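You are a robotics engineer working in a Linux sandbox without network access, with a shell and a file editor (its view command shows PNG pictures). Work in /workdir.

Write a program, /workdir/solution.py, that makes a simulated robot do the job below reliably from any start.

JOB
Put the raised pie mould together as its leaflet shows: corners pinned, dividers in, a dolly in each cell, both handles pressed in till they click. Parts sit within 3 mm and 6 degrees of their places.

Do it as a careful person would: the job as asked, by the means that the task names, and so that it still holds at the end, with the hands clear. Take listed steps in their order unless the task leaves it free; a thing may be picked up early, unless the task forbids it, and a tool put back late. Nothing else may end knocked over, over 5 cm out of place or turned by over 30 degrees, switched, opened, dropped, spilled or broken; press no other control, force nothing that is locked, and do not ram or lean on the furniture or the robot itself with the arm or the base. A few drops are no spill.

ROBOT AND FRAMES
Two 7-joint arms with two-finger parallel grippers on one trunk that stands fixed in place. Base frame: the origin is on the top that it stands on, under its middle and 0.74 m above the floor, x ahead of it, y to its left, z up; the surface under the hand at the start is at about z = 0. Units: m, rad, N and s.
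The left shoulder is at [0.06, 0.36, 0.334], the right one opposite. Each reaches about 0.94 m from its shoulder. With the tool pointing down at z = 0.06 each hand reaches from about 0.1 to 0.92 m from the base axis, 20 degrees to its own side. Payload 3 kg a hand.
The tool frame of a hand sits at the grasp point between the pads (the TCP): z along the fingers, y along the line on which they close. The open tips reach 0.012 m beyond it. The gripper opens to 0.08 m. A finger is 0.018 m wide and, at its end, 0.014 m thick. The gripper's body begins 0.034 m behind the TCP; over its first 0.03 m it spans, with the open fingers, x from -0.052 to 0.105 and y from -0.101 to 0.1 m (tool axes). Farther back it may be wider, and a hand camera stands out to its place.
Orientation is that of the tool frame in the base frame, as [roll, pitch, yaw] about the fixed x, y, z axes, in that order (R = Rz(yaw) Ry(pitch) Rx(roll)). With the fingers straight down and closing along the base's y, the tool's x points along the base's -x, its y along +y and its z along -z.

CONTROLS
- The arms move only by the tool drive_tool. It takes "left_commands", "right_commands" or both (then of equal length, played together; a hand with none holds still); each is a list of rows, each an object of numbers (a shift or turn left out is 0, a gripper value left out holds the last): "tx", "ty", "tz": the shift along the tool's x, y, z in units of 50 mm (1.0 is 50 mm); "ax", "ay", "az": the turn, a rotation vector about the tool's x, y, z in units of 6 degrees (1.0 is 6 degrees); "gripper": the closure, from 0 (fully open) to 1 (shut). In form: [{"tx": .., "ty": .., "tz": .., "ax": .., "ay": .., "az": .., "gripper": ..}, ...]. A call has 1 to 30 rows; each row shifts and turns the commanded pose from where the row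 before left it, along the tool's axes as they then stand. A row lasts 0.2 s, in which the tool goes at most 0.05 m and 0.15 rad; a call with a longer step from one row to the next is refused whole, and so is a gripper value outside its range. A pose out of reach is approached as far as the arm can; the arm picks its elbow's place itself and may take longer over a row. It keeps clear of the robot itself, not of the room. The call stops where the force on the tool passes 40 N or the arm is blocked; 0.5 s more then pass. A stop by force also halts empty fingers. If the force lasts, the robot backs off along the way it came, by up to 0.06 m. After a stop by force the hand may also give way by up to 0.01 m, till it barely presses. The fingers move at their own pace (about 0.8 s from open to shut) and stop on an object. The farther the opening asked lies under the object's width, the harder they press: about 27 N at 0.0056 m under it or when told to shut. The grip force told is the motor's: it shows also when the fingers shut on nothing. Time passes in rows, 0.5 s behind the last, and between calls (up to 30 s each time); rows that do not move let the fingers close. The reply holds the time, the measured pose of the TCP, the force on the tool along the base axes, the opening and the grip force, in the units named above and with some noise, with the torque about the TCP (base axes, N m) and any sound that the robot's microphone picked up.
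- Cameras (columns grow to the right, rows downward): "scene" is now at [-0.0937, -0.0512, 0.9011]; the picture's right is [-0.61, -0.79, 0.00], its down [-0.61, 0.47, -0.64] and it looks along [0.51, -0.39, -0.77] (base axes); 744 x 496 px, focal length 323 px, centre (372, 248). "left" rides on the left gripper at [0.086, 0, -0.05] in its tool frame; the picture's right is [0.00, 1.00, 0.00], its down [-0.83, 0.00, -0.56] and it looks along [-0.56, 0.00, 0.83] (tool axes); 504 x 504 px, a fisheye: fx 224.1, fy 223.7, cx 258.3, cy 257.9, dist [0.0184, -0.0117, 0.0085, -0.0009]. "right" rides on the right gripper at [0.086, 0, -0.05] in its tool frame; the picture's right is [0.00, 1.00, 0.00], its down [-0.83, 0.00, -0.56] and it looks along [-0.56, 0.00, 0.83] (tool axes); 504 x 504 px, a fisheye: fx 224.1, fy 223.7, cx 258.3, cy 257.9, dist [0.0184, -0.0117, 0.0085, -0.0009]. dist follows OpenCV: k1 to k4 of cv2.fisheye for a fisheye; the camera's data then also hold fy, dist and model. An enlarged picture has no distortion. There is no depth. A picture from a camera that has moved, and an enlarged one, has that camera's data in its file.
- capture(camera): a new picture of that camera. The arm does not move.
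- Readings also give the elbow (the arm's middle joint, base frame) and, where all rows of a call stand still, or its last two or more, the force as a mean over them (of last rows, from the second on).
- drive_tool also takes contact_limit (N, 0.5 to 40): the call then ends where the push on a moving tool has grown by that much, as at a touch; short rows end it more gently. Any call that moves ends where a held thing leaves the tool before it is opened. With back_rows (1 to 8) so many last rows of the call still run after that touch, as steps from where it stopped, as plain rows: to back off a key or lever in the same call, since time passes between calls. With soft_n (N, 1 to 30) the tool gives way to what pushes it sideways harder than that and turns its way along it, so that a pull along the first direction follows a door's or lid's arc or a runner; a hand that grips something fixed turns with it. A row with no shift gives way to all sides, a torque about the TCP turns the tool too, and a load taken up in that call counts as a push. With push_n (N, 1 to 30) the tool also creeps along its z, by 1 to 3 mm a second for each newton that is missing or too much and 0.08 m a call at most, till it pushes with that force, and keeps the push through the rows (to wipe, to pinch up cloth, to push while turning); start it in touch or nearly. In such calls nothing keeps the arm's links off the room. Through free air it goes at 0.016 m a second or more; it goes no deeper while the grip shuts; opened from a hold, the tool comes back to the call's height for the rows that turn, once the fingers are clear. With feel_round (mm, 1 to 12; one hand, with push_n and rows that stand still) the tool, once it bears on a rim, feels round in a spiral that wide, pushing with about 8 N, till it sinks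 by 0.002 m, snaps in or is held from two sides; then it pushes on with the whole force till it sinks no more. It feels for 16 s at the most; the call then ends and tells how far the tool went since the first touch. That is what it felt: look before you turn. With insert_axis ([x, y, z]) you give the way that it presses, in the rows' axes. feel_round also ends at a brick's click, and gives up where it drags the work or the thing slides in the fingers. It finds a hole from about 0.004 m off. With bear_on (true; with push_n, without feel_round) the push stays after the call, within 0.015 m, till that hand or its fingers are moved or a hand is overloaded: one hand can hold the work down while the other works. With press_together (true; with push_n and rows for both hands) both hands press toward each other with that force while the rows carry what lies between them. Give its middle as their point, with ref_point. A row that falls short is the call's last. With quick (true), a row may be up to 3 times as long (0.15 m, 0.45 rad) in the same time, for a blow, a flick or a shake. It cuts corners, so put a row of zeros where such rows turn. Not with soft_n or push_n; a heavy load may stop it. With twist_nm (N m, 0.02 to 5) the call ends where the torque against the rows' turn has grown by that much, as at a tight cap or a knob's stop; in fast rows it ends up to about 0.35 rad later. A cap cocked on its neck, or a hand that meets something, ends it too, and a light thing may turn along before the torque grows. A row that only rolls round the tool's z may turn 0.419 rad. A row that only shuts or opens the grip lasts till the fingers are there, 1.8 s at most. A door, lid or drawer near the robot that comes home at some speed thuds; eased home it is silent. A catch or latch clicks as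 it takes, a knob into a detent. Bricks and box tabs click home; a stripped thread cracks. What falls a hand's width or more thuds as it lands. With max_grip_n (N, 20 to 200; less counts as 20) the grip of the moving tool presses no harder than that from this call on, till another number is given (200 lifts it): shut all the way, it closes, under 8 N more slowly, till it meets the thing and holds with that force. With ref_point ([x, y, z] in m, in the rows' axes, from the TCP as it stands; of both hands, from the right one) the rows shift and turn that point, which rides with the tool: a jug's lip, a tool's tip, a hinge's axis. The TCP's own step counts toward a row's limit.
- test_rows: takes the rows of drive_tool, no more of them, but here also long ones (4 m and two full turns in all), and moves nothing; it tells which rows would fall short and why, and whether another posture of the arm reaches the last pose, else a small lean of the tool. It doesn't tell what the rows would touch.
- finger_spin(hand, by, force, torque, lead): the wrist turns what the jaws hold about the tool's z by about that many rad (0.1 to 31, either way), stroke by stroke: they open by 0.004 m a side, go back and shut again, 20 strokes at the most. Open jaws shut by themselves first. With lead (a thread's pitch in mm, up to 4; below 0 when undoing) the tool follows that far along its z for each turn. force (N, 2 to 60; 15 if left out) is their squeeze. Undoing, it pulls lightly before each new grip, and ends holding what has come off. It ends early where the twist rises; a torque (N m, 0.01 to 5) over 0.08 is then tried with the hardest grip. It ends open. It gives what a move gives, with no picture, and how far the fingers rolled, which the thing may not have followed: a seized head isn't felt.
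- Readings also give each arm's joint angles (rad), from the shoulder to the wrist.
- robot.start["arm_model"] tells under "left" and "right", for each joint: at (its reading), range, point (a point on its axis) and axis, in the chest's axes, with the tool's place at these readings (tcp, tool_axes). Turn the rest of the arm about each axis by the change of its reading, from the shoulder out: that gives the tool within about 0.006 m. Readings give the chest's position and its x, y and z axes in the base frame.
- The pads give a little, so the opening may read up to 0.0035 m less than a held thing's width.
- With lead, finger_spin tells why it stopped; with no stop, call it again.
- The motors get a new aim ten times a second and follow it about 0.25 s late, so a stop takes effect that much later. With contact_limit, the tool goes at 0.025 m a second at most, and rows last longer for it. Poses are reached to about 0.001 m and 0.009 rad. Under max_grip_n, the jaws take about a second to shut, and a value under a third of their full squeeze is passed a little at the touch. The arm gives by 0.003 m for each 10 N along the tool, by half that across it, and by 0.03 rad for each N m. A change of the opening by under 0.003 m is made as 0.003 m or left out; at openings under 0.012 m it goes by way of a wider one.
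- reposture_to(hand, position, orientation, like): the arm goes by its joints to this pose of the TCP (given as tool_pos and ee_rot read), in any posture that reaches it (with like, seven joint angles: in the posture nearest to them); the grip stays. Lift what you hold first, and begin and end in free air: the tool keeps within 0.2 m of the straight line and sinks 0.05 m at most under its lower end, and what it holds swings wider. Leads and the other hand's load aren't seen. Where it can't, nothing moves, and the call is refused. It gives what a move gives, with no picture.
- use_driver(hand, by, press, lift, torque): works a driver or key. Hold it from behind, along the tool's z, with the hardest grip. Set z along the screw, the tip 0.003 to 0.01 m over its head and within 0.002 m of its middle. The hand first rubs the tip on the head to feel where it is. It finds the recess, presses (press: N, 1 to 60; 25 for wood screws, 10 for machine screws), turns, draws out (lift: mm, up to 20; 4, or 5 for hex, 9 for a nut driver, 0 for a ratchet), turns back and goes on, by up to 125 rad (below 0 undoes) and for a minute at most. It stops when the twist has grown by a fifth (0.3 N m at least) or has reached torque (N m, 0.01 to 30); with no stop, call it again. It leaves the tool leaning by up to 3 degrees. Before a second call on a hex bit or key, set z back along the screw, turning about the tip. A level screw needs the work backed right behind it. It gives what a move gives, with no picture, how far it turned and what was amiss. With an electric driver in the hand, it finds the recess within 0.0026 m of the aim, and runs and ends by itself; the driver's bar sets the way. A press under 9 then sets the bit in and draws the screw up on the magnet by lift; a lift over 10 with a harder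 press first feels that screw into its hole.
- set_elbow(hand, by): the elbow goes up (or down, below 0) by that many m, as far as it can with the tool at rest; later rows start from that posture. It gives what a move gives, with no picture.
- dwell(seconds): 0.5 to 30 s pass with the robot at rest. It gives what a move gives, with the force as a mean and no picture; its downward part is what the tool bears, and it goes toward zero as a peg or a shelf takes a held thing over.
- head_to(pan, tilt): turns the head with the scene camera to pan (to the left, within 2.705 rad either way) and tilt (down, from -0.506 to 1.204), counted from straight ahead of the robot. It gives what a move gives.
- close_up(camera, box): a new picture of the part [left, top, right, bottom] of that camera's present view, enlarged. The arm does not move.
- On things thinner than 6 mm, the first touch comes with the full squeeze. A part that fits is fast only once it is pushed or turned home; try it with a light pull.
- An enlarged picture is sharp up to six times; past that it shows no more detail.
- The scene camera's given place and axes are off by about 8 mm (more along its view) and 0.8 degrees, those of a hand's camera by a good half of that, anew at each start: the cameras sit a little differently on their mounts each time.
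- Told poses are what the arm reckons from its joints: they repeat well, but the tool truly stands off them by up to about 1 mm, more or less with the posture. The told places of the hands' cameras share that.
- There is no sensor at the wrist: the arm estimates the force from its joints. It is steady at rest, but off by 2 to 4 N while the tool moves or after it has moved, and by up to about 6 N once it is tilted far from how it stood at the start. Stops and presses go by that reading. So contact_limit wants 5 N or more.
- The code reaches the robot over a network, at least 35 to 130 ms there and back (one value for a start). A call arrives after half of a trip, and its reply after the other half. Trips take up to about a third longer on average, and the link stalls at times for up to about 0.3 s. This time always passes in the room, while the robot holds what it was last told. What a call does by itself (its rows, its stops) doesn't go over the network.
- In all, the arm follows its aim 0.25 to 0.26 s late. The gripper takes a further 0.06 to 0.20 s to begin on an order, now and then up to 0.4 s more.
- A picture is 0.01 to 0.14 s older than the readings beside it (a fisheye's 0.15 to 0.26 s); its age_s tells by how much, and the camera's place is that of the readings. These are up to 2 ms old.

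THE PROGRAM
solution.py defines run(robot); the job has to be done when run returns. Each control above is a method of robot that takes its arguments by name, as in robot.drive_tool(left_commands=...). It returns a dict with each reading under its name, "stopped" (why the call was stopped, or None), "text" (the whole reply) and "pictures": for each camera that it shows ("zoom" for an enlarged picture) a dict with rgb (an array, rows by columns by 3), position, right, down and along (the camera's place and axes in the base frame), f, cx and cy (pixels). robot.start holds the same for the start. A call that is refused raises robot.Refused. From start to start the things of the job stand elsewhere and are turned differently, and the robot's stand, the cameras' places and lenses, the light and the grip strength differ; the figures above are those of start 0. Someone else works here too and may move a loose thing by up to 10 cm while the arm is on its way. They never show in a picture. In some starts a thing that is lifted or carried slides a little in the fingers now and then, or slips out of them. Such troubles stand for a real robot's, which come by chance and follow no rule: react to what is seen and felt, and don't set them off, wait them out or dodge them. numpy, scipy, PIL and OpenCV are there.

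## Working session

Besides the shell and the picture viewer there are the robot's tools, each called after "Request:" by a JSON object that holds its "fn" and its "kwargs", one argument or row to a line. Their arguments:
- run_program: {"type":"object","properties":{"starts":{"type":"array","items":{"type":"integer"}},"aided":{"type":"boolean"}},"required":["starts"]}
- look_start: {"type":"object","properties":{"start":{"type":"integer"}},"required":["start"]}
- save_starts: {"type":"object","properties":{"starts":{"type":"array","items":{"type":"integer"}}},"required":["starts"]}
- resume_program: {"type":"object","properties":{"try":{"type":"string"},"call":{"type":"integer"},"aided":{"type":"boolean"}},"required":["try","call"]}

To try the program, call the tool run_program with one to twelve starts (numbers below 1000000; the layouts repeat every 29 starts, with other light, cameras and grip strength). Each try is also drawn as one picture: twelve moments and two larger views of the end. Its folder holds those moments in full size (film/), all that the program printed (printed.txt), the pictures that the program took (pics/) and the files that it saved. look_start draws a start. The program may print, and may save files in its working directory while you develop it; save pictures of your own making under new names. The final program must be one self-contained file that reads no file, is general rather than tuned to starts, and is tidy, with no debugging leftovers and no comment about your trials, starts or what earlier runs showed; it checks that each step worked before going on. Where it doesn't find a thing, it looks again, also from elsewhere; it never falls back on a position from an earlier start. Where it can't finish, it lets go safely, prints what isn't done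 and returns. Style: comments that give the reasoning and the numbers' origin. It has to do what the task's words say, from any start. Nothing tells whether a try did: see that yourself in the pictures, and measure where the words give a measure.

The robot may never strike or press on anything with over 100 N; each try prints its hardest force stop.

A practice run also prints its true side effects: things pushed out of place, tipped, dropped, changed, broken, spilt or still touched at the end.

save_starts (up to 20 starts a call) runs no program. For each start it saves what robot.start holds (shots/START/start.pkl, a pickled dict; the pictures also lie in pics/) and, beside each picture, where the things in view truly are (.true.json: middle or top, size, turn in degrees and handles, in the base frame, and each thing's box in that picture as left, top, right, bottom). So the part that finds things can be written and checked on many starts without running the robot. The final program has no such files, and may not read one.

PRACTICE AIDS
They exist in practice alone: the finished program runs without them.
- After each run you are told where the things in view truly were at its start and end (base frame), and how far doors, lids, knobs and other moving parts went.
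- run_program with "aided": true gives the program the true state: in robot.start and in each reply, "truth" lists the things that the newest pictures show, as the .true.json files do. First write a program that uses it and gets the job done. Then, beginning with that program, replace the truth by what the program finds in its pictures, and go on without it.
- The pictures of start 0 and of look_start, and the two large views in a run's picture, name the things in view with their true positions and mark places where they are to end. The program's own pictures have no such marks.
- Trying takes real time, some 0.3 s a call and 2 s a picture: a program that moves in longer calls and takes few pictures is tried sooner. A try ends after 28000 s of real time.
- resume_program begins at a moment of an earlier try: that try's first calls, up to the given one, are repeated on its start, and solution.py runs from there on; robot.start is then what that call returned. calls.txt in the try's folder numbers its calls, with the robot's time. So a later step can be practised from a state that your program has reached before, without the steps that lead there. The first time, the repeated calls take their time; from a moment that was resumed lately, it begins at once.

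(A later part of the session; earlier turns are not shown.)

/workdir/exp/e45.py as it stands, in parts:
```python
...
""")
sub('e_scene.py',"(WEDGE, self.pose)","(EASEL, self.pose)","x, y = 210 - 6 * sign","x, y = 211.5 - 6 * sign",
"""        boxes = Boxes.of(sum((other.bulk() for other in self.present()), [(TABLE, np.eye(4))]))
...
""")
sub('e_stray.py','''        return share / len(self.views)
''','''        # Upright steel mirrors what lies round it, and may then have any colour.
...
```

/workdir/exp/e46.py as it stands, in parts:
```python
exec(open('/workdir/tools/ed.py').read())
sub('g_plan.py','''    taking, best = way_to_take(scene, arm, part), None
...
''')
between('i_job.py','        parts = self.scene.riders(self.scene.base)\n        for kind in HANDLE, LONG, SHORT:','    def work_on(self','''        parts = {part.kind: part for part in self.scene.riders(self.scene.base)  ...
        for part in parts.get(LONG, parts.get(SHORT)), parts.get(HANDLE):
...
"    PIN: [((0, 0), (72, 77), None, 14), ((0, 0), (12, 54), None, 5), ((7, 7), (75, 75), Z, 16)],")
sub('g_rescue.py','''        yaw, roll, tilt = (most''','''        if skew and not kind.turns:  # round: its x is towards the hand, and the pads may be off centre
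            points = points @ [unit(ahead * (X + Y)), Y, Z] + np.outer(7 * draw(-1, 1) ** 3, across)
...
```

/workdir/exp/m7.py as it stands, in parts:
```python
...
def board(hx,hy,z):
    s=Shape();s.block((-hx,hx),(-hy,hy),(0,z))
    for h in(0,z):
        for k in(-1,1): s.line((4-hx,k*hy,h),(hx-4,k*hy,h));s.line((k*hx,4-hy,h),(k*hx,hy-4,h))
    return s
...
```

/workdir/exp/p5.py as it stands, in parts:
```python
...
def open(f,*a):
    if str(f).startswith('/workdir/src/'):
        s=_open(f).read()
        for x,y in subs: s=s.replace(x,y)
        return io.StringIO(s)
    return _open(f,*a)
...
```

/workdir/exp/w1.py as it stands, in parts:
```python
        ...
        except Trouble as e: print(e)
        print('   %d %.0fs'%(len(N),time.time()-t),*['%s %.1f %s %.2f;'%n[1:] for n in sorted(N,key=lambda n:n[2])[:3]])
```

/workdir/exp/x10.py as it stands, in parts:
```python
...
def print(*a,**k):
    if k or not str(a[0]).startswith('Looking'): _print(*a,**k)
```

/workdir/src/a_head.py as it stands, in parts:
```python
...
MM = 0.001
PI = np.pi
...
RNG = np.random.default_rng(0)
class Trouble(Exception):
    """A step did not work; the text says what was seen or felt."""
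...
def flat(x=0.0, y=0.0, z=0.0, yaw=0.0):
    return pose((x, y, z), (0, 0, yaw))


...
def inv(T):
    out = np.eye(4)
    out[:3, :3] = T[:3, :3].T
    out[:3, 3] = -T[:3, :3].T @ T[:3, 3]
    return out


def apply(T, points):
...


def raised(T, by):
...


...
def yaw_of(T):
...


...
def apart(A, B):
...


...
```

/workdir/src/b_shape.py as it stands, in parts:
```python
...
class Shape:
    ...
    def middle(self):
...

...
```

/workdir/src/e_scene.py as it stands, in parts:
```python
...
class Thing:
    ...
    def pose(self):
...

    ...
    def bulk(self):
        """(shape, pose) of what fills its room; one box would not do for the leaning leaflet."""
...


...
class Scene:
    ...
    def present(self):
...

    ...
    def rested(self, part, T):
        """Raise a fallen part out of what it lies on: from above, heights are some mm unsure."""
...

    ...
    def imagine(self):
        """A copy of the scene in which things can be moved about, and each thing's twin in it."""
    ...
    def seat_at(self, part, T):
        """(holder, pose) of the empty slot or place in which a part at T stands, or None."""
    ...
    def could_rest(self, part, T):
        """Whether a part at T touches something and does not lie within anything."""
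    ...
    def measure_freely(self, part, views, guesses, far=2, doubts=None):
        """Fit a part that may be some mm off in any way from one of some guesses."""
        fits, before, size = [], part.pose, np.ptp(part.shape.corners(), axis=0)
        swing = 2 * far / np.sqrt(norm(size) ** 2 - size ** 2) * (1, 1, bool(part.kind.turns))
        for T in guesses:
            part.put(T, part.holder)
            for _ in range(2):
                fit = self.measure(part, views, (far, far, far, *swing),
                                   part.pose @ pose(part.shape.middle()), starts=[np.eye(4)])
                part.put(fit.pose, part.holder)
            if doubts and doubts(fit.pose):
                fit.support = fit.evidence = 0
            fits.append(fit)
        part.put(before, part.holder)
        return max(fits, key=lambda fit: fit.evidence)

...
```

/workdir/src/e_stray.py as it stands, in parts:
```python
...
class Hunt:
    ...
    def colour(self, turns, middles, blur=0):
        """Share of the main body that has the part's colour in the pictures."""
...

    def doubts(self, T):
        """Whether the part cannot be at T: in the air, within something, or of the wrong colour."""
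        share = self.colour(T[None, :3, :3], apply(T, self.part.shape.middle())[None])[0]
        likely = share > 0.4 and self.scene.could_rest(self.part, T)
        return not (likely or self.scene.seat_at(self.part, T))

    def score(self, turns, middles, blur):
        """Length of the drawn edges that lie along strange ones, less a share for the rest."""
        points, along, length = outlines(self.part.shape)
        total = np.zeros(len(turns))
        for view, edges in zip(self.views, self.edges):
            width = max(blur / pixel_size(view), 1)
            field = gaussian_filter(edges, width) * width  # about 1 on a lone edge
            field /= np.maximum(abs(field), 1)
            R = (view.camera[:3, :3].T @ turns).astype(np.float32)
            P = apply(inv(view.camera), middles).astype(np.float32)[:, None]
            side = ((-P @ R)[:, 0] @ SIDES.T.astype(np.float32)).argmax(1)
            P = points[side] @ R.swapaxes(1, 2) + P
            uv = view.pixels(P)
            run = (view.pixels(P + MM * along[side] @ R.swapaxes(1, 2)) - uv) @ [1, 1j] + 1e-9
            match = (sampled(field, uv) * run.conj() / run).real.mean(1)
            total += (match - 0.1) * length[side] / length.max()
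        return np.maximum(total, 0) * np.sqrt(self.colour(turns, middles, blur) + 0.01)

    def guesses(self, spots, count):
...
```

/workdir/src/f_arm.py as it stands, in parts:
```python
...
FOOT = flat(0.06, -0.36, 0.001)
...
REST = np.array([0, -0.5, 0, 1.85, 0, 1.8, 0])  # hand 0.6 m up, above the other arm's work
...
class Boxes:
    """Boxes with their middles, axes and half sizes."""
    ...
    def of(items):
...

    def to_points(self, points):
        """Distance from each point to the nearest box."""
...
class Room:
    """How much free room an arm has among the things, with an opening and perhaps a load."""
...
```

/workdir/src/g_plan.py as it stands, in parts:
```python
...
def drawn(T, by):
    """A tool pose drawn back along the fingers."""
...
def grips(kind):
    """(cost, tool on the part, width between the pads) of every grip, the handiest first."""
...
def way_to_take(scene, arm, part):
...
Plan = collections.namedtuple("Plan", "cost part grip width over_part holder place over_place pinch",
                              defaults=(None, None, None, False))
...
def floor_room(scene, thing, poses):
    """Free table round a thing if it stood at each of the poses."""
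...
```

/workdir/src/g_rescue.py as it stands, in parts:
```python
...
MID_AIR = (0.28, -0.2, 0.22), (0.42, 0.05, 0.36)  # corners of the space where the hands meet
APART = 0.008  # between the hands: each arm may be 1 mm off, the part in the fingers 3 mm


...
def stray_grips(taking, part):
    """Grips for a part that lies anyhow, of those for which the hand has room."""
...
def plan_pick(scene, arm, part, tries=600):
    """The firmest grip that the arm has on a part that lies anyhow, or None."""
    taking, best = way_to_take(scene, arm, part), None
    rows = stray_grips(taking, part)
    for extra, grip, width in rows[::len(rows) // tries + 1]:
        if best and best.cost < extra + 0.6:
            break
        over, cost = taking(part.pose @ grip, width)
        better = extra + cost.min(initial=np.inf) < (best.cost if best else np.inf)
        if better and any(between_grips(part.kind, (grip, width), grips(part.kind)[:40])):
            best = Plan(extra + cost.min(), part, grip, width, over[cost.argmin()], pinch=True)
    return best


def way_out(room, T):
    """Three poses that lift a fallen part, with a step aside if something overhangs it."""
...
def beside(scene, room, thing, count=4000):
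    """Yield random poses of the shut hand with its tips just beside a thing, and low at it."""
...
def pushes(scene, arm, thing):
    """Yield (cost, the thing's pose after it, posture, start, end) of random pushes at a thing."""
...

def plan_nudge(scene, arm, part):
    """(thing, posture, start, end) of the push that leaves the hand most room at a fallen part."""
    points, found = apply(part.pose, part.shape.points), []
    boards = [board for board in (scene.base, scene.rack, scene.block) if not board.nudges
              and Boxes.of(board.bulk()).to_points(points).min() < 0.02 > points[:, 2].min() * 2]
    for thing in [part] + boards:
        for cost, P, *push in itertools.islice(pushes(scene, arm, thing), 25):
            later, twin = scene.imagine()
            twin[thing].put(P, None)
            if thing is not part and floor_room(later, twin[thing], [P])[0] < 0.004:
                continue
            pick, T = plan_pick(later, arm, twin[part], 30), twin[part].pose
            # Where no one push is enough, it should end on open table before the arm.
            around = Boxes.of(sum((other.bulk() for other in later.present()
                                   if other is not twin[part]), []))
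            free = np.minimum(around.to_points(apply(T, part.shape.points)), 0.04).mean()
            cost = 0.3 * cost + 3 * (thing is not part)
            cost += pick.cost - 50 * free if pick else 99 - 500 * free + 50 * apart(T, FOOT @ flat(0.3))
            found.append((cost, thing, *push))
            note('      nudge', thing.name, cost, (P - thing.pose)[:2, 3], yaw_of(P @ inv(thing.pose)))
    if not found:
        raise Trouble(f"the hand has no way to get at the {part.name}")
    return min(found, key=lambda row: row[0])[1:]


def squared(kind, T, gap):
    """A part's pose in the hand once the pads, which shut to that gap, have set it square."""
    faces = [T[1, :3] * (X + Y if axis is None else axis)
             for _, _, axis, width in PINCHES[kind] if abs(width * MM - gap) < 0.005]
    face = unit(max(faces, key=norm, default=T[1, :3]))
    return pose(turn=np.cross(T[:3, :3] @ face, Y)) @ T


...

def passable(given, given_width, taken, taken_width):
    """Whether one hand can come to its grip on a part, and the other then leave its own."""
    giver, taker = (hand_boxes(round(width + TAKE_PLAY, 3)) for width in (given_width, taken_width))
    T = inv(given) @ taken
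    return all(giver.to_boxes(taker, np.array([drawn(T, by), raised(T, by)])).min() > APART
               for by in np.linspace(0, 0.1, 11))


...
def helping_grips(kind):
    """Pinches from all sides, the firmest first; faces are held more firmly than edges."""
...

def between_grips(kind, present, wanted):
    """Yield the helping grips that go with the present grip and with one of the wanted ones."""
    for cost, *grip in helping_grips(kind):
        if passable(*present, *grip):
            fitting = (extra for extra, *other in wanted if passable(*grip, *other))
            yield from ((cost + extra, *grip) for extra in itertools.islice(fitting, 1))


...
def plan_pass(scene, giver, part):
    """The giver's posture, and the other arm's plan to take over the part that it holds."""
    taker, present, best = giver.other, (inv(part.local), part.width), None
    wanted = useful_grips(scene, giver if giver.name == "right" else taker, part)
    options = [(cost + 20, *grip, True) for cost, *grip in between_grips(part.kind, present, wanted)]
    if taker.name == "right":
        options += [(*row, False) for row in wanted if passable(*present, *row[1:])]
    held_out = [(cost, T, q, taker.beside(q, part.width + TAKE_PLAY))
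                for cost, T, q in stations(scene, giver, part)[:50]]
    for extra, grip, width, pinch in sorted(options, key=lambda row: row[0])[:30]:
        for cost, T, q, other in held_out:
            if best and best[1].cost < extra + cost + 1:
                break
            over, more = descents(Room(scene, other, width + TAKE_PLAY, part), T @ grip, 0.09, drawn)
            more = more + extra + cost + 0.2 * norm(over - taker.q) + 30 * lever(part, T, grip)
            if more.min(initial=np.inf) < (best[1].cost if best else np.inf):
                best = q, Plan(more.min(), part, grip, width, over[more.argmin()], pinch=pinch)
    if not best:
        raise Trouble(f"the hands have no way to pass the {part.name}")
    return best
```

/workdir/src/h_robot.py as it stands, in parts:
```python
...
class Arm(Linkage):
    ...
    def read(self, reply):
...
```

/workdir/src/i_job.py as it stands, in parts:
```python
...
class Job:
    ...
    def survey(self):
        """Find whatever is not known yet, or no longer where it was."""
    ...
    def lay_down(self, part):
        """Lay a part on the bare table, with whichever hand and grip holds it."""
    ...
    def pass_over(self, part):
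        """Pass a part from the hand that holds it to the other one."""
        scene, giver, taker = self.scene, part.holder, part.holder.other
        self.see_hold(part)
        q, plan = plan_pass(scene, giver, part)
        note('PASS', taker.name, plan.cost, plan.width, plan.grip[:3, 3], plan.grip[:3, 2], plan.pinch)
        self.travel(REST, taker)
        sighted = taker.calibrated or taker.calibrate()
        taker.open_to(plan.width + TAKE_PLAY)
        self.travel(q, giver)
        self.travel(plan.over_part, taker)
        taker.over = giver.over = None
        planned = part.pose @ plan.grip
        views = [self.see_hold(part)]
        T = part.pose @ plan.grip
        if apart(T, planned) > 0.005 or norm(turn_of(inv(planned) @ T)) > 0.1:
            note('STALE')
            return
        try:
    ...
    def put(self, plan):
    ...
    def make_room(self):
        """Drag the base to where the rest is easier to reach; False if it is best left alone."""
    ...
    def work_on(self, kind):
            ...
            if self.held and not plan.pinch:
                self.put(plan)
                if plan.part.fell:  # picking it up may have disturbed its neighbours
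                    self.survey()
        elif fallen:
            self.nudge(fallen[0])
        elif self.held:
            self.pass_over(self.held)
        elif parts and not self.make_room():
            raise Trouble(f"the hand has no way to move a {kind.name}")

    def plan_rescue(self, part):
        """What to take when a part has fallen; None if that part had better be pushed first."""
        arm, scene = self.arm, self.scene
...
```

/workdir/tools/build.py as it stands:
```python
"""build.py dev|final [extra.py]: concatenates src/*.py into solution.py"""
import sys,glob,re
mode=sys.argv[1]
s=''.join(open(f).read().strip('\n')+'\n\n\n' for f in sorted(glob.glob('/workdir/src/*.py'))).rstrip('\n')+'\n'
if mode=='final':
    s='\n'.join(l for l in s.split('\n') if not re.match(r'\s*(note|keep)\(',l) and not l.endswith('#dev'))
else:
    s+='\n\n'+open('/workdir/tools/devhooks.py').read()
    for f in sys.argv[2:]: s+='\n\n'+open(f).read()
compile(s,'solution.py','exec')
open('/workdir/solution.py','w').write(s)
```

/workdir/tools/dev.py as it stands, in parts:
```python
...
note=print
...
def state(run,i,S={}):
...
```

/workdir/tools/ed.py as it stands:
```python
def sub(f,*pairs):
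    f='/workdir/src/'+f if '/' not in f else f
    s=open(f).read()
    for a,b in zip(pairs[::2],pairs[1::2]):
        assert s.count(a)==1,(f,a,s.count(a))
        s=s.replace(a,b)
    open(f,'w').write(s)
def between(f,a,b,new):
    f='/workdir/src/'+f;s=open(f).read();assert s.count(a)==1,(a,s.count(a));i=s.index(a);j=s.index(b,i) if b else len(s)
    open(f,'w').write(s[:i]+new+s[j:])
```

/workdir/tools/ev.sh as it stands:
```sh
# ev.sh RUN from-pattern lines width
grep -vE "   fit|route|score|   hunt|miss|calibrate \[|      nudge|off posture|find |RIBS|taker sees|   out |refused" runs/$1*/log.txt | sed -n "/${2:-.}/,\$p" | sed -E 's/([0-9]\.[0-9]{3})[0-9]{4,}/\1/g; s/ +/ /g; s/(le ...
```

```bash
cd /workdir; sh tools/ev.sh 048_start172 "left the tool" 42 130; echo; sh tools/ev.sh 048_start175 "left the tool" 42 130
```

```text
[59] STOP stopped (right hand): the held thing left the tool; the commanded pose is now the measured one [ 0.9 3.2 -0.1] 0.0
[59] TROUBLE the arm was stopped on its way
[66] SEEK divider [ 0.245 -0.398 0.009] [-0.194 0.978 -0.073] 0.401 205.799
[66] NUDGE base [ 0.299 -0.401 0.003] [-0. -0.032] [ 0.048 -0.292 -0.955]
[74] SEEK divider [ 0.245 -0.402 -0. ] [-0.01 1. 0.006] 0.376 227.639
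[74] PICK 8.897 0.056 [-0.029 0.012 0.028] [-0.121 -0.993 0. ]
[76] pinch [-0.481 -0.165 0.555] [1. 0. 0.8]
[76] gap 0.0551 [ 0.8 1.1 -0.5]
[76] STOP stopped in row 2 (right hand): the held thing left the tool; the commanded pose is now the measured one [ 0.8 0. -0.4] 0
[76] TROUBLE the divider did not come out freely
[83] SEEK divider [ 0.245 -0.403 0.001] [-0.022 1. -0.003] 0.379 138.308
[83] PICK 8.087 0.056 [-0.03 0.012 0.028] [-0.109 -0.994 0. ]
[85] pinch [-0.383 -0.145 0.296] [0.7 1.1 0. ]
[85] gap 0.0551 [0.7 0.9 0. ]
[86] HOLD divider [ 0.631 0.087 -0.318] [-0.001 0.007 0.011] 0.76 178 same 0.66 165
[86] PASS left 24.078 0.059 [-0. -0. 0.028] [ 0. 1. -0.004] True
[90] HOLD divider [ 1.604 0.179 -0.746] [-0.003 0.02 0.004] 0.81 165 same 0.68 140
[92] gap 0.0585 [3. 0. 1.7]
[93] HOLD divider [-1.627 -1.219 -0.504] [0.008 0.015 0.004] 0.67 140 same 0.45 83
[93] TROUBLE the hands have no way to pass the divider
[98] HOLD divider [-0.758 0.939 -0.421] [-0.004 0. -0.002] 0.85 220 same 0.84 219
[98] TROUBLE the hands have no way to pass the divider
[103] HOLD divider [ 0.022 1.269 -0.289] [-0.004 0.001 -0.004] 0.85 220 same 0.83 217
[103] TROUBLE the hands have no way to pass the divider
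[110] LAY DOWN divider [ 0.563 -0.18 0.031]
[117] SEEK divider [ 0.559 -0.173 0.002] [ 0.02 -1. 0.008] 0.498 236.256
[120] PICK 4.036 0.059 [ 0. -0.011 0.039] [-0.005 1. -0.01 ]
[122] pinch [ 0.392 0.325 -0.116] [1.7 1.4 2.3]
[122] gap 0.0581 [2. 1.7 2.2]
[123] HOLD divider [ 0.152 -0.757 0.327] [0.008 0.004 0.009] 0.82 221 same 0.71 203
[123] PASS left 25.182 0.059 [-0. 0. 0.012] [ 0. -0.208 0.978] True
[124] HOLD divider [ 0.42 -0.337 -0.228] [0.009 0.009 0.004] 0.83 209 same 0.72 186
[126] gap 0.0588 [1.1 4.4 0.1]
[127] HOLD divider [-1.69 1.037 0.852] [-0.008 0.024 0.003] 0.69 177 same 0.51 111
[127] PASS right 2.431 0.003 [0. 0. 0.063] [-0.199 0. -0.98 ] False
[128] HOLD divider [ 0.001 -1.339 -0.083] [-0.001 0.007 -0.013] 0.68 189 same 0.65 178
[130] gap 0.003 [-0.3 -2.8 -2.2]
[131] HOLD divider [-3.703 -0.489 0.209] [ 0.002 -0.02 0.004] 0.78 171 same 0.36 128
[131] MOVE divider base [0.029 0. ] cost 1.4 lean 0.22 t 994.5
[134] seat [ 0.066 -0.42 -0.689] [0.1 1.3 1. ]
[139] MOVE dolly base [-0.059 0. ] cost 1.2 lean 0.20 t 1030.2
[141] gap 0.027 [1.6 0.8 1. ]

[64] STOP stopped in row 6 (right hand): the held thing left the tool; the commanded pose is now the measured one [-2.2 -0.2 1.1] 
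[64] TROUBLE the dolly has slipped out of the fingers
[70] SEEK dolly [ 0.247 -0.272 0.03 ] [-0.404 -0.915 -0.004] 0.462 185.032
[70] NUDGE dolly [ 0.232 -0.211 0.029] [-0.008 -0.08 ] [ 0.127 0.025 -0.992]
[77] SEEK dolly [ 0.234 -0.332 0.02 ] [1. 0.029 0.011] 0.456 171.144
[77] MOVE dolly base [-0.059 0. ] cost 2.7 lean 0.60 t 548.1
[79] gap 0.027 [-0.8 0.5 2.2]
[82] seat [ 1.142 0.323 -0.094] [0.4 0.4 0.7]
[83] MOVE dolly base [0. 0.] cost 6.9 lean -0.70 t 610.7
[85] gap 0.0264 [0.6 1.1 0.9]
[88] seat [-0.984 -0.295 -1.551] [1.4 0.4 2.6]
[89] NUDGE dolly [ 0.275 -0.387 0.003] [0.002 0.03 ] [-0.034 -0.018 -0.999]
[96] SEEK dolly [ 0.234 -0.325 0.024] [-0.006 -1. -0.01 ] 0.410 167.559
[96] TROUBLE the hand has no way to get at the dolly
[102] SEEK dolly [ 0.233 -0.325 0.023] [ 0.002 -1. -0.008] 0.517 215.785
[102] PICK 8.589 0.044 [ 0. -0.011 0.038] [-0.039 0.996 0.075]
[103] TROUBLE the arm fell short
[109] SEEK dolly [ 0.233 -0.325 0.023] [ 0.002 -1. -0.008] 0.456 195.599
[109] PICK 7.260 0.047 [ 0.001 -0.01 0.039] [-0.094 0.995 0.012]
[111] gap 0.0452 [1.3 1. 6.3]
[112] HOLD dolly [-0.847 1.042 -1.079] [-0.024 0.004 0.001] 0.65 162 same 0.62 149
[112] PASS left 27.405 0.044 [0. 0. 0.012] [ 0. -0.129 0.992] True
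[116] HOLD dolly [-0.13 0.704 -1. ] [-0.019 0.007 0.003] 0.57 133 same 0.54 110
[118] gap 0.0452 [-1. 2.5 0.4]
[119] HOLD dolly [-0.384 -0.026 0.817] [0.001 0.012 0.007] 0.48 138 same 0.45 102
[119] PASS right 4.662 0.027 [0. 0. 0.075] [-0.199 0. -0.98 ] False
[119] HEARD heard: thud 941.5
[119] STOP stopped (left hand): the held thing left the tool; the commanded pose is now the measured one [-0.7 -1.7 0.3] 0.0026
[119] TROUBLE the arm was stopped on its way
[125] SEEK dolly [0.521 0.007 0.022] [-0.01 -1. 0.003] 0.552 230.282
[125] PICK 2.725 0.044 [-0. -0.003 0.012] [0. 0.925 0.38 ]
[127] gap 0.045 [-0.1 -0.4 1. ]
[128] HOLD dolly [ 8.228 0.016 12.339] [ 0.008 -0.015 0.015] 0.38 68 same 0.11 -16
[128] TROUBLE the hands have no way to pass the dolly
[132] HOLD dolly [ 0.964 -0.384 4.638] [-0.001 0.003 -0.007] 0.92 171 same 0.42 86
[132] PASS left 25.336 0.044 [0. 0. 0.042] [ 0. -0.942 0.335] True
[133] HOLD dolly [ 0.838 0.1 -0.075] [-0. -0.001 0.001] 0.84 155 same 0.84 155
[135] gap 0.045 [ 1.3 1.3 -0.4]
[136] HOLD dolly [-0.257 -0.307 0.894] [0.006 0.005 0.005] 0.86 141 same 0.82 136
[136] PASS right 4.383 0.027 [0. 0. 0.076] [ 0. 0.435 -0.9 ] False
[137] HOLD dolly [0.066 0.263 1.101] [-0.001 0.009 -0.009] 0.84 136 same 0.83 131
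[139] gap 0.027 [1.3 0.8 0.9]
```

```bash
cd /workdir; sh tools/ev.sh 048_start167 "MOVE dolly" 22 130; echo; sh tools/ev.sh 048_start171 "MOVE dolly" 22 130; cat exp/w17.py
```

```text
[64] MOVE dolly base [0.059 0. ] cost 2.9 lean 0.80 t 410.3
[65] TROUBLE the dolly is not where it was
[68] MOVE dolly base [0.059 0. ] cost 2.9 lean 0.80 t 430.0
[69] TROUBLE the dolly is not where it was
[72] MOVE dolly base [0.059 0. ] cost 2.9 lean 0.80 t 454.0
[74] gap 0.0267 [-1.8 1.7 1.4]
[77] seat [0.896 0.352 1.214] [-2. 0.2 3.2]
[78] MOVE dolly base [0. 0.] cost 5.5 lean 0.80 t 499.0
[80] gap 0.026 [-2.7 2. 2.5]
[83] seat [ 0.444 -0.026 -0.814] [ 0.6 -0.4 1.1]
[84] MOVE dolly None [ 0.187 -0.034] cost 6.5 lean 0.08 t 541.0
[86] gap 0.028 [0.3 1.8 3.4]
[88] seat [ 1.112 -0.491 1.478] [0. 0.9 1.7]
[88] MOVE dolly base [-0.059 0. ] cost 2.1 lean 0.20 t 599.7
[89] TROUBLE the dolly is not where it was
[92] MOVE dolly base [-0.059 0. ] cost 2.2 lean 0.20 t 626.9
[94] gap 0.027 [-1. 1.4 2.5]
[97] seat [ 0.114 -0.024 -0.73 ] [-2.1 0.4 3.3]
[98] MOVE handle base [0.12 0. ] cost 3.1 lean 0.45 t 676.4
[100] gap 0.048 [-0.7 2.7 1.9]
[103] binds 6.971 [-2.6 1.1 3.2]
[103] HEARD heard: snap 711.4

[62] MOVE dolly base [0.059 0. ] cost 1.9 lean 0.45 t 415.7
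[63] TROUBLE the dolly is not where it was
[66] MOVE dolly base [0.059 0. ] cost 1.7 lean 0.20 t 434.3
[68] gap 0.027 [ 0.4 -1.5 2.3]
[71] seat [ 0.27 -0.055 0.5 ] [ 2.8 -0.2 0.3]
[72] MOVE dolly base [0. 0.] cost 6.6 lean 0.80 t 487.6
[74] gap 0.0268 [-1.4 0.7 -0.1]
[77] seat [ 0.639 -0.513 0.138] [1.9 0.4 2.8]
[78] tow 0 None None
[78] TROUBLE the hand has no way to move a dolly
[81] tow 0 None None
[81] TROUBLE the hand has no way to move a dolly
[84] MOVE dolly None [ 0.137 -0.018] cost 8.9 lean -0.51 t 615.7
[86] gap 0.0284 [-0.7 -0.3 0.5]
[88] seat [0.063 0.067 0.121] [ 0.9 -0.2 -0.1]
[88] MOVE dolly base [-0.059 0. ] cost 2.7 lean 0.45 t 672.5
[90] gap 0.027 [ 1.2 0.2 -0.6]
[93] seat [0.418 0.283 0.377] [ 0.5 -0.2 1.4]
[94] MOVE handle base [0.12 0. ] cost 4.1 lean 0.60 t 721.6
[96] gap 0.0474 [0.3 0.9 0.4]
[99] binds 6.092 [0.9 0.7 0.3]
[99] HEARD heard: snap 754.9
exec(open('/workdir/tools/dev.py').read())
note=lambda *a:0
rows=[]
for f in sorted(glob.glob('runs/04[3458]_*/log.txt')):
    run=f.split('/')[1];seen=set();last=0
    for l in open(f):
        m=re.match(r'\[(\d+)\] SEEK (.*?) \[(.*?)\] \[(.*?)\] (\S+) (\S+)',l)
        if not m: continue
        n=int(m[1]);mid=np.array(m[3].split(),float);key=tuple((mid*50).round())
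        if float(m[5])<.37 or key in seen or n>350: continue
        sc2,a,S=state(run,n);sc,a,S=state(run,n-1)
        k=[i for i,t in enumerate(sc2.things) if t.name==m[2] and not t.lost and norm(apply(t.pose,t.shape.middle())-mid)<.008]
        if not k: continue
        seen.add(key);part=sc.things[k[0]];T=sc2.things[k[0]].pose;T=pose(mid-apply(T,part.shape.middle()))@T
        V=[sview(s) for s in S[n-3:n]];V=[v for v in V if v.shows(v.pixels(apply(inv(v.camera),mid[None])),30)[0] and norm(v.camera[:3,3]-mid)<.27]
        if not V: continue
        h=Hunt(sc,part,V);R,M=T[None,:3,:3],mid[None];c=h.colour(R,M)[0]
        rows.append((h.score(R,M,.001)[0]/np.sqrt(h.colour(R,M,.001)[0]+.01),'%s:%d %s %s s%.2f e%.0f c%.1f v%d%s'%(run[1:3]+run[-4:],n,m[2][:5],(mid*100).round().astype(int).tolist(),float(m[5]),float(m[6]),c,len(V),' seat'*(not sc2.things[k[0]].astray))))
    state.__defaults__[0].clear()
rows.sort()
for r in rows[:42]: print('%.2f %s'%r)
print(len(rows),np.round([r[0] for r in rows[42:]],2))
```

```bash
cd /workdir; export OMP_NUM_THREADS=1; cp -r src bak/src_048b; cat > /tmp/e.py <<'E'
exec(open('/workdir/tools/ed.py').read())
sub('g_rescue.py','''        over, cost = taking(part.pose @ grip, width)
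        better = extra + cost.min(initial=np.inf) < (best.cost if best else np.inf)
        if better and any(between_grips(part.kind, (grip, width), grips(part.kind)[:40])):
            best = Plan(extra + cost.min(), part, grip, width, over[cost.argmin()], pinch=True)
    return best
''','''        over, cost = taking(part.pose @ grip, width)
        total, least = extra + cost.min(initial=np.inf), best.cost if best else np.inf
        if total < least and not can_pass(part.kind, grip, width):
            total += 4  # it has to be laid down in the open and picked up anew
        if total < least:
            best = Plan(total, part, grip, width, over[cost.argmin()], pinch=True)
    return best
''','''def passable(given, given_width, taken, taken_width):''','''def passable(given, given_width, taken, taken_width, spare=0):''',
'''np.array([drawn(T, by), raised(T, by)])).min() > APART
''','''np.array([drawn(T, by), raised(T, by)])).min() > APART + spare
''','''def between_grips(kind, present, wanted):
    """Yield the helping grips that go with the present grip and with one of the wanted ones."""
    for cost, *grip in helping_grips(kind):
        if passable(*present, *grip):
            fitting = (extra for extra, *other in wanted if passable(*grip, *other))
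            yield from ((cost + extra, *grip) for extra in itertools.islice(fitting, 1))
''','''def between_grips(kind, present, wanted, spare=0):
    """Yield the helping grips that go with the present grip and with one of the wanted ones."""
    for cost, *grip in helping_grips(kind):
        if passable(*present, *grip, spare):
            fitting = (extra for extra, *other in wanted if passable(*grip, *other, SPARE))
            yield from ((cost + extra, *grip) for extra in itertools.islice(fitting, 1))


def can_pass(kind, grip, width):
    return any(between_grips(kind, (grip, width), grips(kind)[:40], SPARE))
''','''APART = 0.008  # between the hands: each arm may be 1 mm off, the part in the fingers 3 mm
''','''APART = 0.007  # between the hands: each arm may be 1 mm off, the part in the fingers 3 mm
SPARE = 0.003  # more for a grip that is yet to be taken
''','''    if not best:
        raise Trouble(f"the hands have no way to pass the {part.name}")
    return best''','''    return best or (None, None)''')
between('g_rescue.py','def plan_nudge(','def squared(','''def outlook(scene, arm, part):
    """How hard a fallen part is to pick up; with no grip at all, how far it is from open table."""
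    pick, room = plan_pick(scene, arm, part, 30), Room(scene, arm, 0, without=part)
    around = Boxes.of(sum((other.bulk() for other in scene.present() if other is not part), []))
    points = apply(part.pose, part.shape.points)
    free = np.minimum(around.to_points(points), 0.04).mean()
    if pick:
        return pick.cost - 50 * free
    cornered = np.maximum(0.12 - room.large.to_points(points), 0).mean()  # half the hand's width
    return 99 - 500 * free + 100 * cornered + 70 * apart(part.pose, FOOT @ flat(0.3))


def plan_nudge(scene, arm, part):
    """(thing, posture, start, end) of the push that leaves the hand most room at a fallen part."""
    points = apply(part.pose, part.shape.points)
    boards = [board for board in (scene.base, scene.rack, scene.block) if not board.nudges
              and Boxes.of(board.bulk()).to_points(points).min() < 0.02 > points[:, 2].min() * 2]
    # The longer a part has held out, the less a push has to promise: it may tip or roll as well.
    least, best = outlook(scene, arm, part) + 2 * part.nudges, None
    for thing in [part] + boards:
        for cost, P, *push in itertools.islice(pushes(scene, arm, thing), 25):
            later, twin = scene.imagine()
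            twin[thing].put(P, None)
            if thing is part or floor_room(later, twin[thing], [P])[0] > 0.004:
                cost = 0.3 * cost + 3 * (thing is not part) + outlook(later, arm, twin[part])
                note('      nudge', thing.name, cost, (P - thing.pose)[:2, 3], yaw_of(P @ inv(thing.pose)))
                if cost < least:
                    least, best = cost, (thing, *push)
    if not best:
        raise Trouble(f"the hand has no way to get at the {part.name}")
    return best


''')
sub('i_job.py','''        q, plan = plan_pass(scene, giver, part)
''','''        q, plan = plan_pass(scene, giver, part)
        if not plan:
            if not self.failures:  # one look may have misjudged the grip
                raise Trouble(f"the hands have no way to pass the {part.name}")
            self.lay_down(part)
            return self.survey()
''','''        elif parts and not self.make_room():
            raise Trouble(f"the hand has no way to move a {kind.name}")
''','''        elif parts and not self.make_room():
            if parts[0].holder or self.failures < 2:
                raise Trouble(f"the hand has no way to move a {kind.name}")
            parts[0].astray = True  # hemmed in on the table: get it out as if it had fallen
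''')
E
python /tmp/e.py; cat > exp/y3.py <<'E'
exec(open('/workdir/tools/dev.py').read())
N=[];note=lambda *a:N.append(a)
for arg in sys.argv[1:]:
    run,i,*nm=arg.split(':');i=int(i)
    sc,a,S=state(run,i);part=next(t for t in sc.things if (t.name==nm[0] and not t.holder if nm else t.astray));part.astray=True;part.lost=False;t=time.time();part.put(sc.rested(part,part.pose),None)
    G=stray_grips(way_to_take(sc,a,part),part);p=plan_pick(sc,a,part)
    print(run,i,part.name,apply(part.pose,part.shape.middle()),'side',round(sc.side,3),'grips',len(G),'pick',p and (p.cost.round(1),p.width,can_pass(part.kind,p.grip,p.width)),'%.0fs'%(time.time()-t),flush=True)
    if not p or p.cost>7:
        N.clear();t=time.time();part.nudges=1
        try: plan_nudge(sc,a,part)
        except Trouble as e: print(e)
        print('   now %.1f; %d %.0fs'%(outlook(sc,a,part),len(N),time.time()-t),*['%s %.1f %s %.2f;'%n[1:] for n in sorted(N,key=lambda n:n[2])[:3]])
E
(python exp/y3.py 048_start169:104 048_start171:78:dolly 048_start175:96 > /tmp/a.txt &  python exp/y3.py 043_start146:93 043_start146:108 043_start140:105 048_start172:66; wait; cat /tmp/a.txt)
```

```text
043_start146 93 handle [ 0.367 -0.432  0.018] side -0.679 grips 7 pick (np.float64(7.3), np.float64(0.05), True) 7s
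   now 6.6; 38 172s block 6.1 [-0.001 -0.013] 0.07; block 6.1 [-0.    -0.012] -0.14; block 6.1 [ 0.006 -0.007] 0.08;
043_start146 108 handle [ 0.356 -0.444  0.006] side -0.679 grips 0 pick None 2s
   now 96.0; 15 164s block 7.9 [ 0.024 -0.003] -0.04; handle 10.8 [ 0.009 -0.005] -0.09; base 12.0 [0.002 0.008] 0.05;
043_start140 105 divider [0.189 0.201 0.002] side -0.58 grips 49 pick None 1s
   now 134.8; 32 41s rack 9.2 [-0.017 -0.002] 0.07; rack 9.3 [-0.003 -0.017] 0.15; rack 9.5 [-0.007 -0.006] 0.07;
048_start172 66 divider [ 0.245 -0.398  0.009] side -0.874 grips 0 pick None 1s
   now 100.0; 32 62s base 7.1 [ 0.005 -0.024] 0.02; base 11.5 [ 0.002 -0.016] -0.03; divider 100.6 [-0.016  0.006] -0.07;
048_start169 104 handle [ 0.548 -0.542  0.017] side -0.577 grips 131 pick (np.float64(6.4), np.float64(0.016), False) 19s
048_start171 78 dolly [ 0.16  -0.508  0.045] side -0.58 grips 204 pick None 3s
the hand has no way to get at the dolly
   now 99.7; 0 11s
048_start175 96 dolly [ 0.234 -0.325  0.024] side -0.679 grips 5488 pick (np.float64(11.4), np.float64(0.047), False) 9s
the hand has no way to get at the dolly
   now 92.0; 0 15s
```

```bash
cd /workdir; export OMP_NUM_THREADS=1; python - <<'E'
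exec(open('/workdir/tools/ed.py').read())
sub('g_rescue.py','APART = 0.007 ','APART = 0.006 ','SPARE = 0.003 ','SPARE = 0.002 ')
E
cat > exp/y4.py <<'E'
exec(open('/workdir/tools/dev.py').read())
note=lambda *a:0
sc,a,S=state('048_start171',78);part=next(t for t in sc.things if t.name=='dolly' and not t.holder);part.astray=True
print([(t.name,t.pose[:2,3].round(2).tolist()) for t in sc.things if not t.holder])
lying=int(sys.argv[1]);L=a.other.beside(REST,.08)
for y in (-.54,-.51,-.48,-.45,-.40,-.35):
    row=''
    for x in (.04,.08,.12,.16,.20,.24):
        if np.hypot(x-.06,y+.36)<.1: row+='      -      ';continue
        yaw=RNG.uniform(-PI,PI)
        T=flat(x,y,.022,yaw)@pose(turn=PI/2*X)@flat(z=-.04) if lying else flat(x,y,0,yaw)
        part.put(T,None);r=[plan_pick(sc,m,part,100) for m in (a,L)]
        row+='  %5.1f/%-5.1f'%tuple(p.cost if p else np.nan for p in r)
    print(y,row,flush=True)
E
(time python exp/y4.py 1 > /tmp/a.txt &  python exp/y4.py 0; wait; cat /tmp/a.txt); python - <<'E'
import glob,json
for f in sorted(glob.glob('/workdir/shots/*/pics/*scene.true.json'))[:1]: print(f)
E
```

```text
[('leaflet', [0.48, -0.27]), ('leaflet', [0.53, 0.58]), ('base', [0.36, -0.19]), ('rack', [0.32, 0.1]), ('tray', [0.35, 0.32]), ('block', [0.34, -0.45]), ('dolly', [0.16, -0.51])]
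-0.54     nan/nan      nan/nan      nan/nan      nan/nan     11.0/nan      nan/nan  
-0.51     nan/nan      nan/nan      nan/nan      nan/nan      nan/nan      7.2/8.9  
-0.48     nan/nan      nan/nan      nan/nan      nan/nan      6.3/nan      6.5/8.0  
-0.45       -            -          nan/nan      nan/nan      8.1/7.1      4.1/nan  
-0.4       -            -            -          nan/nan      4.4/4.0      nan/7.0  
-0.35       -            -            -          7.5/6.9      6.4/nan      5.6/5.4  
[('leaflet', [0.48, -0.27]), ('leaflet', [0.53, 0.58]), ('base', [0.36, -0.19]), ('rack', [0.32, 0.1]), ('tray', [0.35, 0.32]), ('block', [0.34, -0.45]), ('dolly', [0.16, -0.51])]
-0.54     nan/nan      nan/nan      nan/nan      nan/nan      nan/nan      7.9/nan  
-0.51     nan/nan      nan/nan      nan/nan      nan/nan      8.5/nan      7.8/nan  
-0.48     nan/nan      nan/nan      nan/nan      9.6/nan      6.3/nan     11.4/nan  
-0.45       -            -          nan/nan      nan/nan      nan/nan     14.4/nan  
-0.4       -            -            -          nan/nan      nan/nan     10.3/9.0  
-0.35       -            -            -          nan/nan     12.1/7.8      6.7/3.0  
/workdir/shots/0/pics/000_scene.true.json
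real	1m25.924s
user	1m13.616s
sys	0m8.137s
```

```bash
cd /workdir; cat src/h_robot.py
```

```text
# ----------------------------------------------------------------------- arm's drive

def told_camera(picture):
    T = pose(picture["position"])
    u, _, v = np.linalg.svd(np.stack([picture[k] for k in ("right", "down", "along")], 1))
    T[:3, :3] = u @ v
    return T


class Arm(Linkage):
    """One arm with its gripper and its camera."""

    def __init__(self, robot, name):
        super().__init__(name)
        self.robot, self.clicks, self.stop = robot, 0, ""
        self.read(robot.start)
        self.aim = self.tool  # rows count from the pose last commanded, not from the one reached
        self.over = None      # the pose from which the hand last came down
        self.lens = View(robot.start["pictures"][name], None)
        self.told_mount = inv(self.tool) @ told_camera(self.lens.data)
        self.mount, self.calibrated = self.told_mount, False

    @property
    def pose(self):
        """Lets the hand be the holder of a thing."""
        return self.tool

    def read(self, reply):
        position, angles, self.q, self.gap, self.force = (
            np.array(reply[f"{self.name}_{key}"], float)
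            for key in ("tool_pos", "ee_rot", "joint angles", "finger_gap", "wrist_force"))
        self.tool = pose(position, Rotation.from_euler("xyz", angles).as_rotvec())
        self.clicks += bool(re.search("heard:.*(snap|click)", reply["text"]))
        note('HEARD', re.search("heard:.*", reply["text"])[0], reply['time']) if 'heard:' in reply['text'] else 0
        _state['time'] = reply['time']  #dev

    def call(self, control, aim, **arguments):
        """Make one move; True unless something stopped it."""
        reply = control(**arguments)
        self.read(reply)
        self.other.gap = reply[f"{self.other.name}_finger_gap"]
        note('   stop at', (inv(aim) @ self.tool)[:3, 3] * 1000) if aim is not None and 'blocked' in (reply['stopped'] or '') else 0
        self.aim = self.tool if reply["stopped"] else aim
        self.stop = reply["stopped"] or ""
        note('FEEL', re.sub('(left|right)_.*|chest.*|head.*', '', reply['text']).replace('\n', ' '), self.force) if 'push_n' in arguments else 0
        note('STOP', reply['stopped'][:150], self.force, self.gap) if reply['stopped'] and 'as was asked' not in reply['stopped'] else 0
        return not reply["stopped"]

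    def drive(self, rows, aim, **options):
        return self.call(self.robot.drive_tool, aim, **{f"{self.name}_commands": rows}, **options)

    def line(self, *poses, step=0.02, tries=3, **options):
        """Go straight from pose to pose, by at most step metres a row; True unless stopped."""
        rows = []
        for before, T in zip((self.aim, *poses), poses):
            change = inv(before) @ T
            shift, turn = change[:3, 3], turn_of(change)
            count = min(int(max(norm(shift) / step, norm(turn) / 0.1)) + 1, 30 // len(poses))
            for i in range(count):
                row = np.r_[shift @ pose(turn=turn * i / count)[:3, :3] / 0.05, turn / np.radians(6)]
                rows.append(dict(zip(("tx", "ty", "tz", "ax", "ay", "az"), (row / count).tolist())))
        if self.drive(rows, poses[-1], **options):
            return True
        # Joints that stick in a slow move count as blocked.  Go on unless a limb is named:
        # what the hand meets is felt as a force.
        stalled = re.search(r"blocked(;| \(hand on)", self.stop) and norm(self.force) < 5
        if stalled and "contact_limit" in options and tries > 1:
            return self.line(poses[-1], step=step, tries=tries - 1, **options)
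        return False

    def feel_in(self, force):
        """Press straight down and feel round by 3 mm for an opening; True if the tool sank in."""
        before = self.tool
        stopped = not self.drive([{"tz": 0.0}] * 2, None, push_n=force, feel_round=3,
                                 insert_axis=(-self.tool[2, :3]).tolist())
        self.aim = self.tool
        if not stopped:  # only a stop makes the commanded pose known again
            self.line(raised(self.aim, -0.012), step=0.002, contact_limit=6)
        return before[2, 3] - self.tool[2, 3] > 0.002

    def open_to(self, gap):
        self.drive([{"gripper": float(np.clip(1 - gap / 0.08, 0, 1))}], self.aim)

    def go(self, q, splits=3):
        """Go to a posture by the joints; False if the arm chose another one for that pose.

        A move that swings too wide or too low for one call is halved.  So is one that the
        robot refuses, as it does where the way leads through a singular posture.
        """
        frames = self.chain(np.linspace(self.q, q, 9))
        T, way = frames[-1, 8], frames[:, 8, :3, 3]
        swing = norm(way - np.linspace(way[0], way[-1], 9)).max()
        sag = way[[0, -1], 2].min() - way[:, 2].min()
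        free = None
        if swing < 0.17 and sag < 0.035:  # the task allows 0.2 and 0.05 m
            with contextlib.suppress(self.robot.Refused):
                angles = Rotation.from_matrix(T[:3, :3]).as_euler("xyz")
                free = self.call(self.robot.reposture_to, T, hand=self.name, like=q.tolist(),
                                 position=T[:3, 3].tolist(), orientation=angles.tolist())
            note('refused', self.q, q) if free is None else 0
        if free is None and splits:
            return self.go((self.q + q) / 2, splits - 1) and self.go(q, splits - 1)
        if free is None:  # so short a piece is as good as straight
            free = self.line(T)
        if not free:
            self.shunned.append(q)
            raise Trouble("the arm was stopped on its way")
        off = norm(self.balls(self.chain(self.q)) - self.balls(frames[-1])).max()
        note('off posture', self.q - q, off) if off > .015 else 0
        return off < 0.03

    def look(self, at=None):
        """A picture of the hand camera: all of it, or enlarged round the given points."""
        if at is None:
            picture = self.robot.capture(camera=self.name)["pictures"][self.name]
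        else:
            uv = self.lens.pixels(apply(inv(self.tool @ self.mount), at))
            # The palm fills the picture from row 430 down.
            low, high = np.clip(uv.min(0) - 15, 40, 350), np.clip(uv.max(0) + 15, 120, (464, 425))
            if max(high - low) > 330:  # an enlargement that wide is coarser than the fisheye
                return self.look()
            reply = self.robot.close_up(camera=self.name, box=np.r_[low, high].round().tolist())
            picture = reply["pictures"]["zoom"]
        camera = told_camera(picture) @ inv(self.told_mount) @ self.mount
        view = View(picture, camera, hand_shapes(self.gap, inv(self.mount))[:3]
                    + hand_shapes(self.other.gap, inv(camera) @ self.other.tool))
        keep(self, view)
        return view

    def calibrate(self):
        """Find where the camera truly sits from its pictures of the hand; True if that worked."""
        views = []
        for gap in (0.08, 0.04):
            self.open_to(gap)
            views.append((self.look(), draw_hand_edges(self.gap)))
        fingers = apply(self.tool, np.array([(0, -0.03, 0.02), (0, 0.03, -0.03)]))
        views.append((self.look(fingers), views[-1][1]))
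        mount = self.told_mount
        for spread in ((5, 5, 8, 8, 8, 8), (1, 1, 2, 8, 8, 8)):  # the task's figures, in mm and mrad
            fit = Fit([(view, edges, lambda x: inv(mount @ moved(x)), []) for view, edges in views],
                      np.array(spread) * 0.001)
            mount = mount @ moved(fit.x)
            note('calibrate', (fit.x * 1000).round(1), fit.support)
        if fit.support > SURE:
            self.mount, self.calibrated = mount, True
        return self.calibrated
```

```bash
cd /workdir; export OMP_NUM_THREADS=1; python - <<'E'
exec(open('/workdir/tools/ed.py').read())
between('e_stray.py','    def doubts(self, T):','        points, along, length = outlines','''    def doubts(self, fit):
        """Whether a fit cannot be the part, though it has found edges."""
        T, scene = fit.pose, self.scene
        turn, middle = T[None, :3, :3], apply(T, self.part.shape.middle())[None]
        # A middling fit may live on the edges of known things; a true one has some of its own.
        own_edges = fit.support > 0.55 or self.outline(turn, middle, MM)[0] > 0.12 * len(self.views)
        on_the_table = middle[0, 0] < scene.back and middle[0, 1] < scene.left + 0.05
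        likely = own_edges and on_the_table and self.colour(turn, middle)[0] > 0.4
        return not (likely and scene.could_rest(self.part, T) or scene.seat_at(self.part, T))

    def score(self, turns, middles, blur):
        return self.outline(turns, middles, blur) * np.sqrt(self.colour(turns, middles, blur) + 0.01)

    def outline(self, turns, middles, blur):
        """Length of the drawn edges that lie along strange ones, less a share for the rest."""
''')
sub('e_stray.py','''        return np.maximum(total, 0) * np.sqrt(self.colour(turns, middles, blur) + 0.01)
''','''        return np.maximum(total, 0)
''')
sub('e_scene.py','doubts(fit.pose)','doubts(fit)')
E
cat exp/x10.py; cat exp/x9.py; cat tools/resume.py; cat tools/case.py
```

```text
_put=Job.put;_done=set()
def _dropping(self,plan):
    arm,part=self.arm,plan.part
    R=_state.setdefault('R',np.random.default_rng(int(abs(self.scene.rack.pose[:2,3]).sum()*1e7)))
    if part.kind not in _done and part.kind.name in DROPS and (R.random()<.6 or len(self.scene.loose(part.kind))==1):
        _done.add(part.kind);mode='lift'
        if R.random()<.5:
            mode='transit';path=[arm.q]+Route(self.room(arm),arm.q,plan.over_place).find();k=R.integers(len(path)-1)
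            for q in path[1:k+1]+[path[k]+R.random()*(path[k+1]-path[k])]: arm.go(q)
            arm.over=None
        else: arm.line(raised(arm.aim,-R.uniform(0,max(part.pose[2,3]-.06,0))))
        note('DROP',part.name,mode,part.pose[:3,3],_state['time']);arm.open_to(part.width+.008);arm.open_to(0);self.feel_grip()
    return _put(self,plan)
Job.put=_dropping
DROPS=['short wall','long wall','divider','dolly','handle']
_print=print
def print(*a,**k):
    if k or not str(a[0]).startswith('Looking'): _print(*a,**k)
_un=Job.undone
def _undone(self):
    if 'n0' not in _state: _state['n0']=len(_un(self))
    u=_un(self)
    return [] if len(u)<_state['n0'] and not any(t.astray or t.lost for t in self.scene.things) else u
Job.undone=_undone
Job.withdraw=lambda s:None
import json
_init=Job.__init__
def _restored(job,robot):
    if robot.start['time']<1: return _init(job,robot)
    C=json.load(open('/workdir/cases.json'));key=min(C,key=lambda k:abs(C[k][0]-robot.start['time'])*.001+norm(np.array(C[k][1])-robot.start['right_joint angles']))
    run,shot,*name=key.split(':');S=[s for f in sorted(__import__('glob').glob(f'/workdir/runs/{run}/shots*.pkl')) for s in pickle.load(open(f,'rb'))];s=S[int(shot)];note('CASE',key,robot.start['time'],C[key][0])
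    for c in ('right','left'): robot.start.setdefault('pictures',{}).update(robot.capture(camera=c)['pictures'])
    _init(job,robot);sc=job.scene;job.arm.mount=s['mount'];job.arm.calibrated=True
    job.unseen=[] if any(n=='tray' for n,T,h in s['things']) else [(Thing('tray',TRAY),[])]
    sc.side,sc.back,sc.left=s['room'];KD={k.name:k for k in ORDER};H=dict(base=sc.base,rack=sc.rack,block=sc.block,tray=Thing('tray',TRAY),right=job.arm,left=job.arm.other)
    for n,T,h in s['things']:
        t=H.get(n) or Thing(n,KD[n].shape if n in KD else LEAFLET,kind=KD.get(n));t.put(T,None);sc.things.append(t)
    for t,(n,T,h) in zip(sc.things,s['things']):
        if h: t.put(T,H[h]);t.home=t.clicked=h=='base'
        if h in('left','right'): t.taken=t.local;t.width=H[h].gap
    for t,f in zip(sc.things,s.get('flags',[])): t.lost,t.astray,t.home=f
    if name: sc.lose(max((t for t in sc.things if t.name==name[0] and not t.holder),key=lambda t:t.pose[2,3]))
    for x in S[:8]:
        if x['data'].get('model')=='fisheye' and abs(x['tool'][2,3]-.34)<.01 and x['gap']<.05 and not x['things']:
            sc.first_views.append(View({**x['data'],'rgb':cv2.imdecode(x['png'],1)},x['camera']));_shots.append(x)
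Job.__init__=_restored
# case.py RUN:SHOT[:lostname] ...: registers resume cases, prints the call numbers
import sys,json,os
f='/workdir/cases.json';C=json.load(open(f)) if os.path.exists(f) else {}
for a in sys.argv[1:]:
    run,shot,*name=a.split(':');L=[l.split() for l in open(f'/workdir/runs/{run}/calls.txt')];P=[l for l in L if l[-1] in('capture','close_up')]
    import pickle,glob;S=[s for g in sorted(glob.glob(f'/workdir/runs/{run}/shots*.pkl')) for s in pickle.load(open(g,'rb'))];l=P[len(P)-len(S)+int(shot)]
    C[a]=[float(l[1]),S[int(shot)]['q'].tolist()];print(run,'call',l[0],'time',l[1])
json.dump(C,open(f,'w'))
```

```bash
cd /workdir; sed -i "s/^DROPS=.*/DROPS=['short wall','long wall','pin','divider','dolly','handle']/" exp/x10.py; python tools/build.py dev exp/x10.py; python -c "import ast;ast.parse(open('solution.py').read())"
```

```text
(no output)
```

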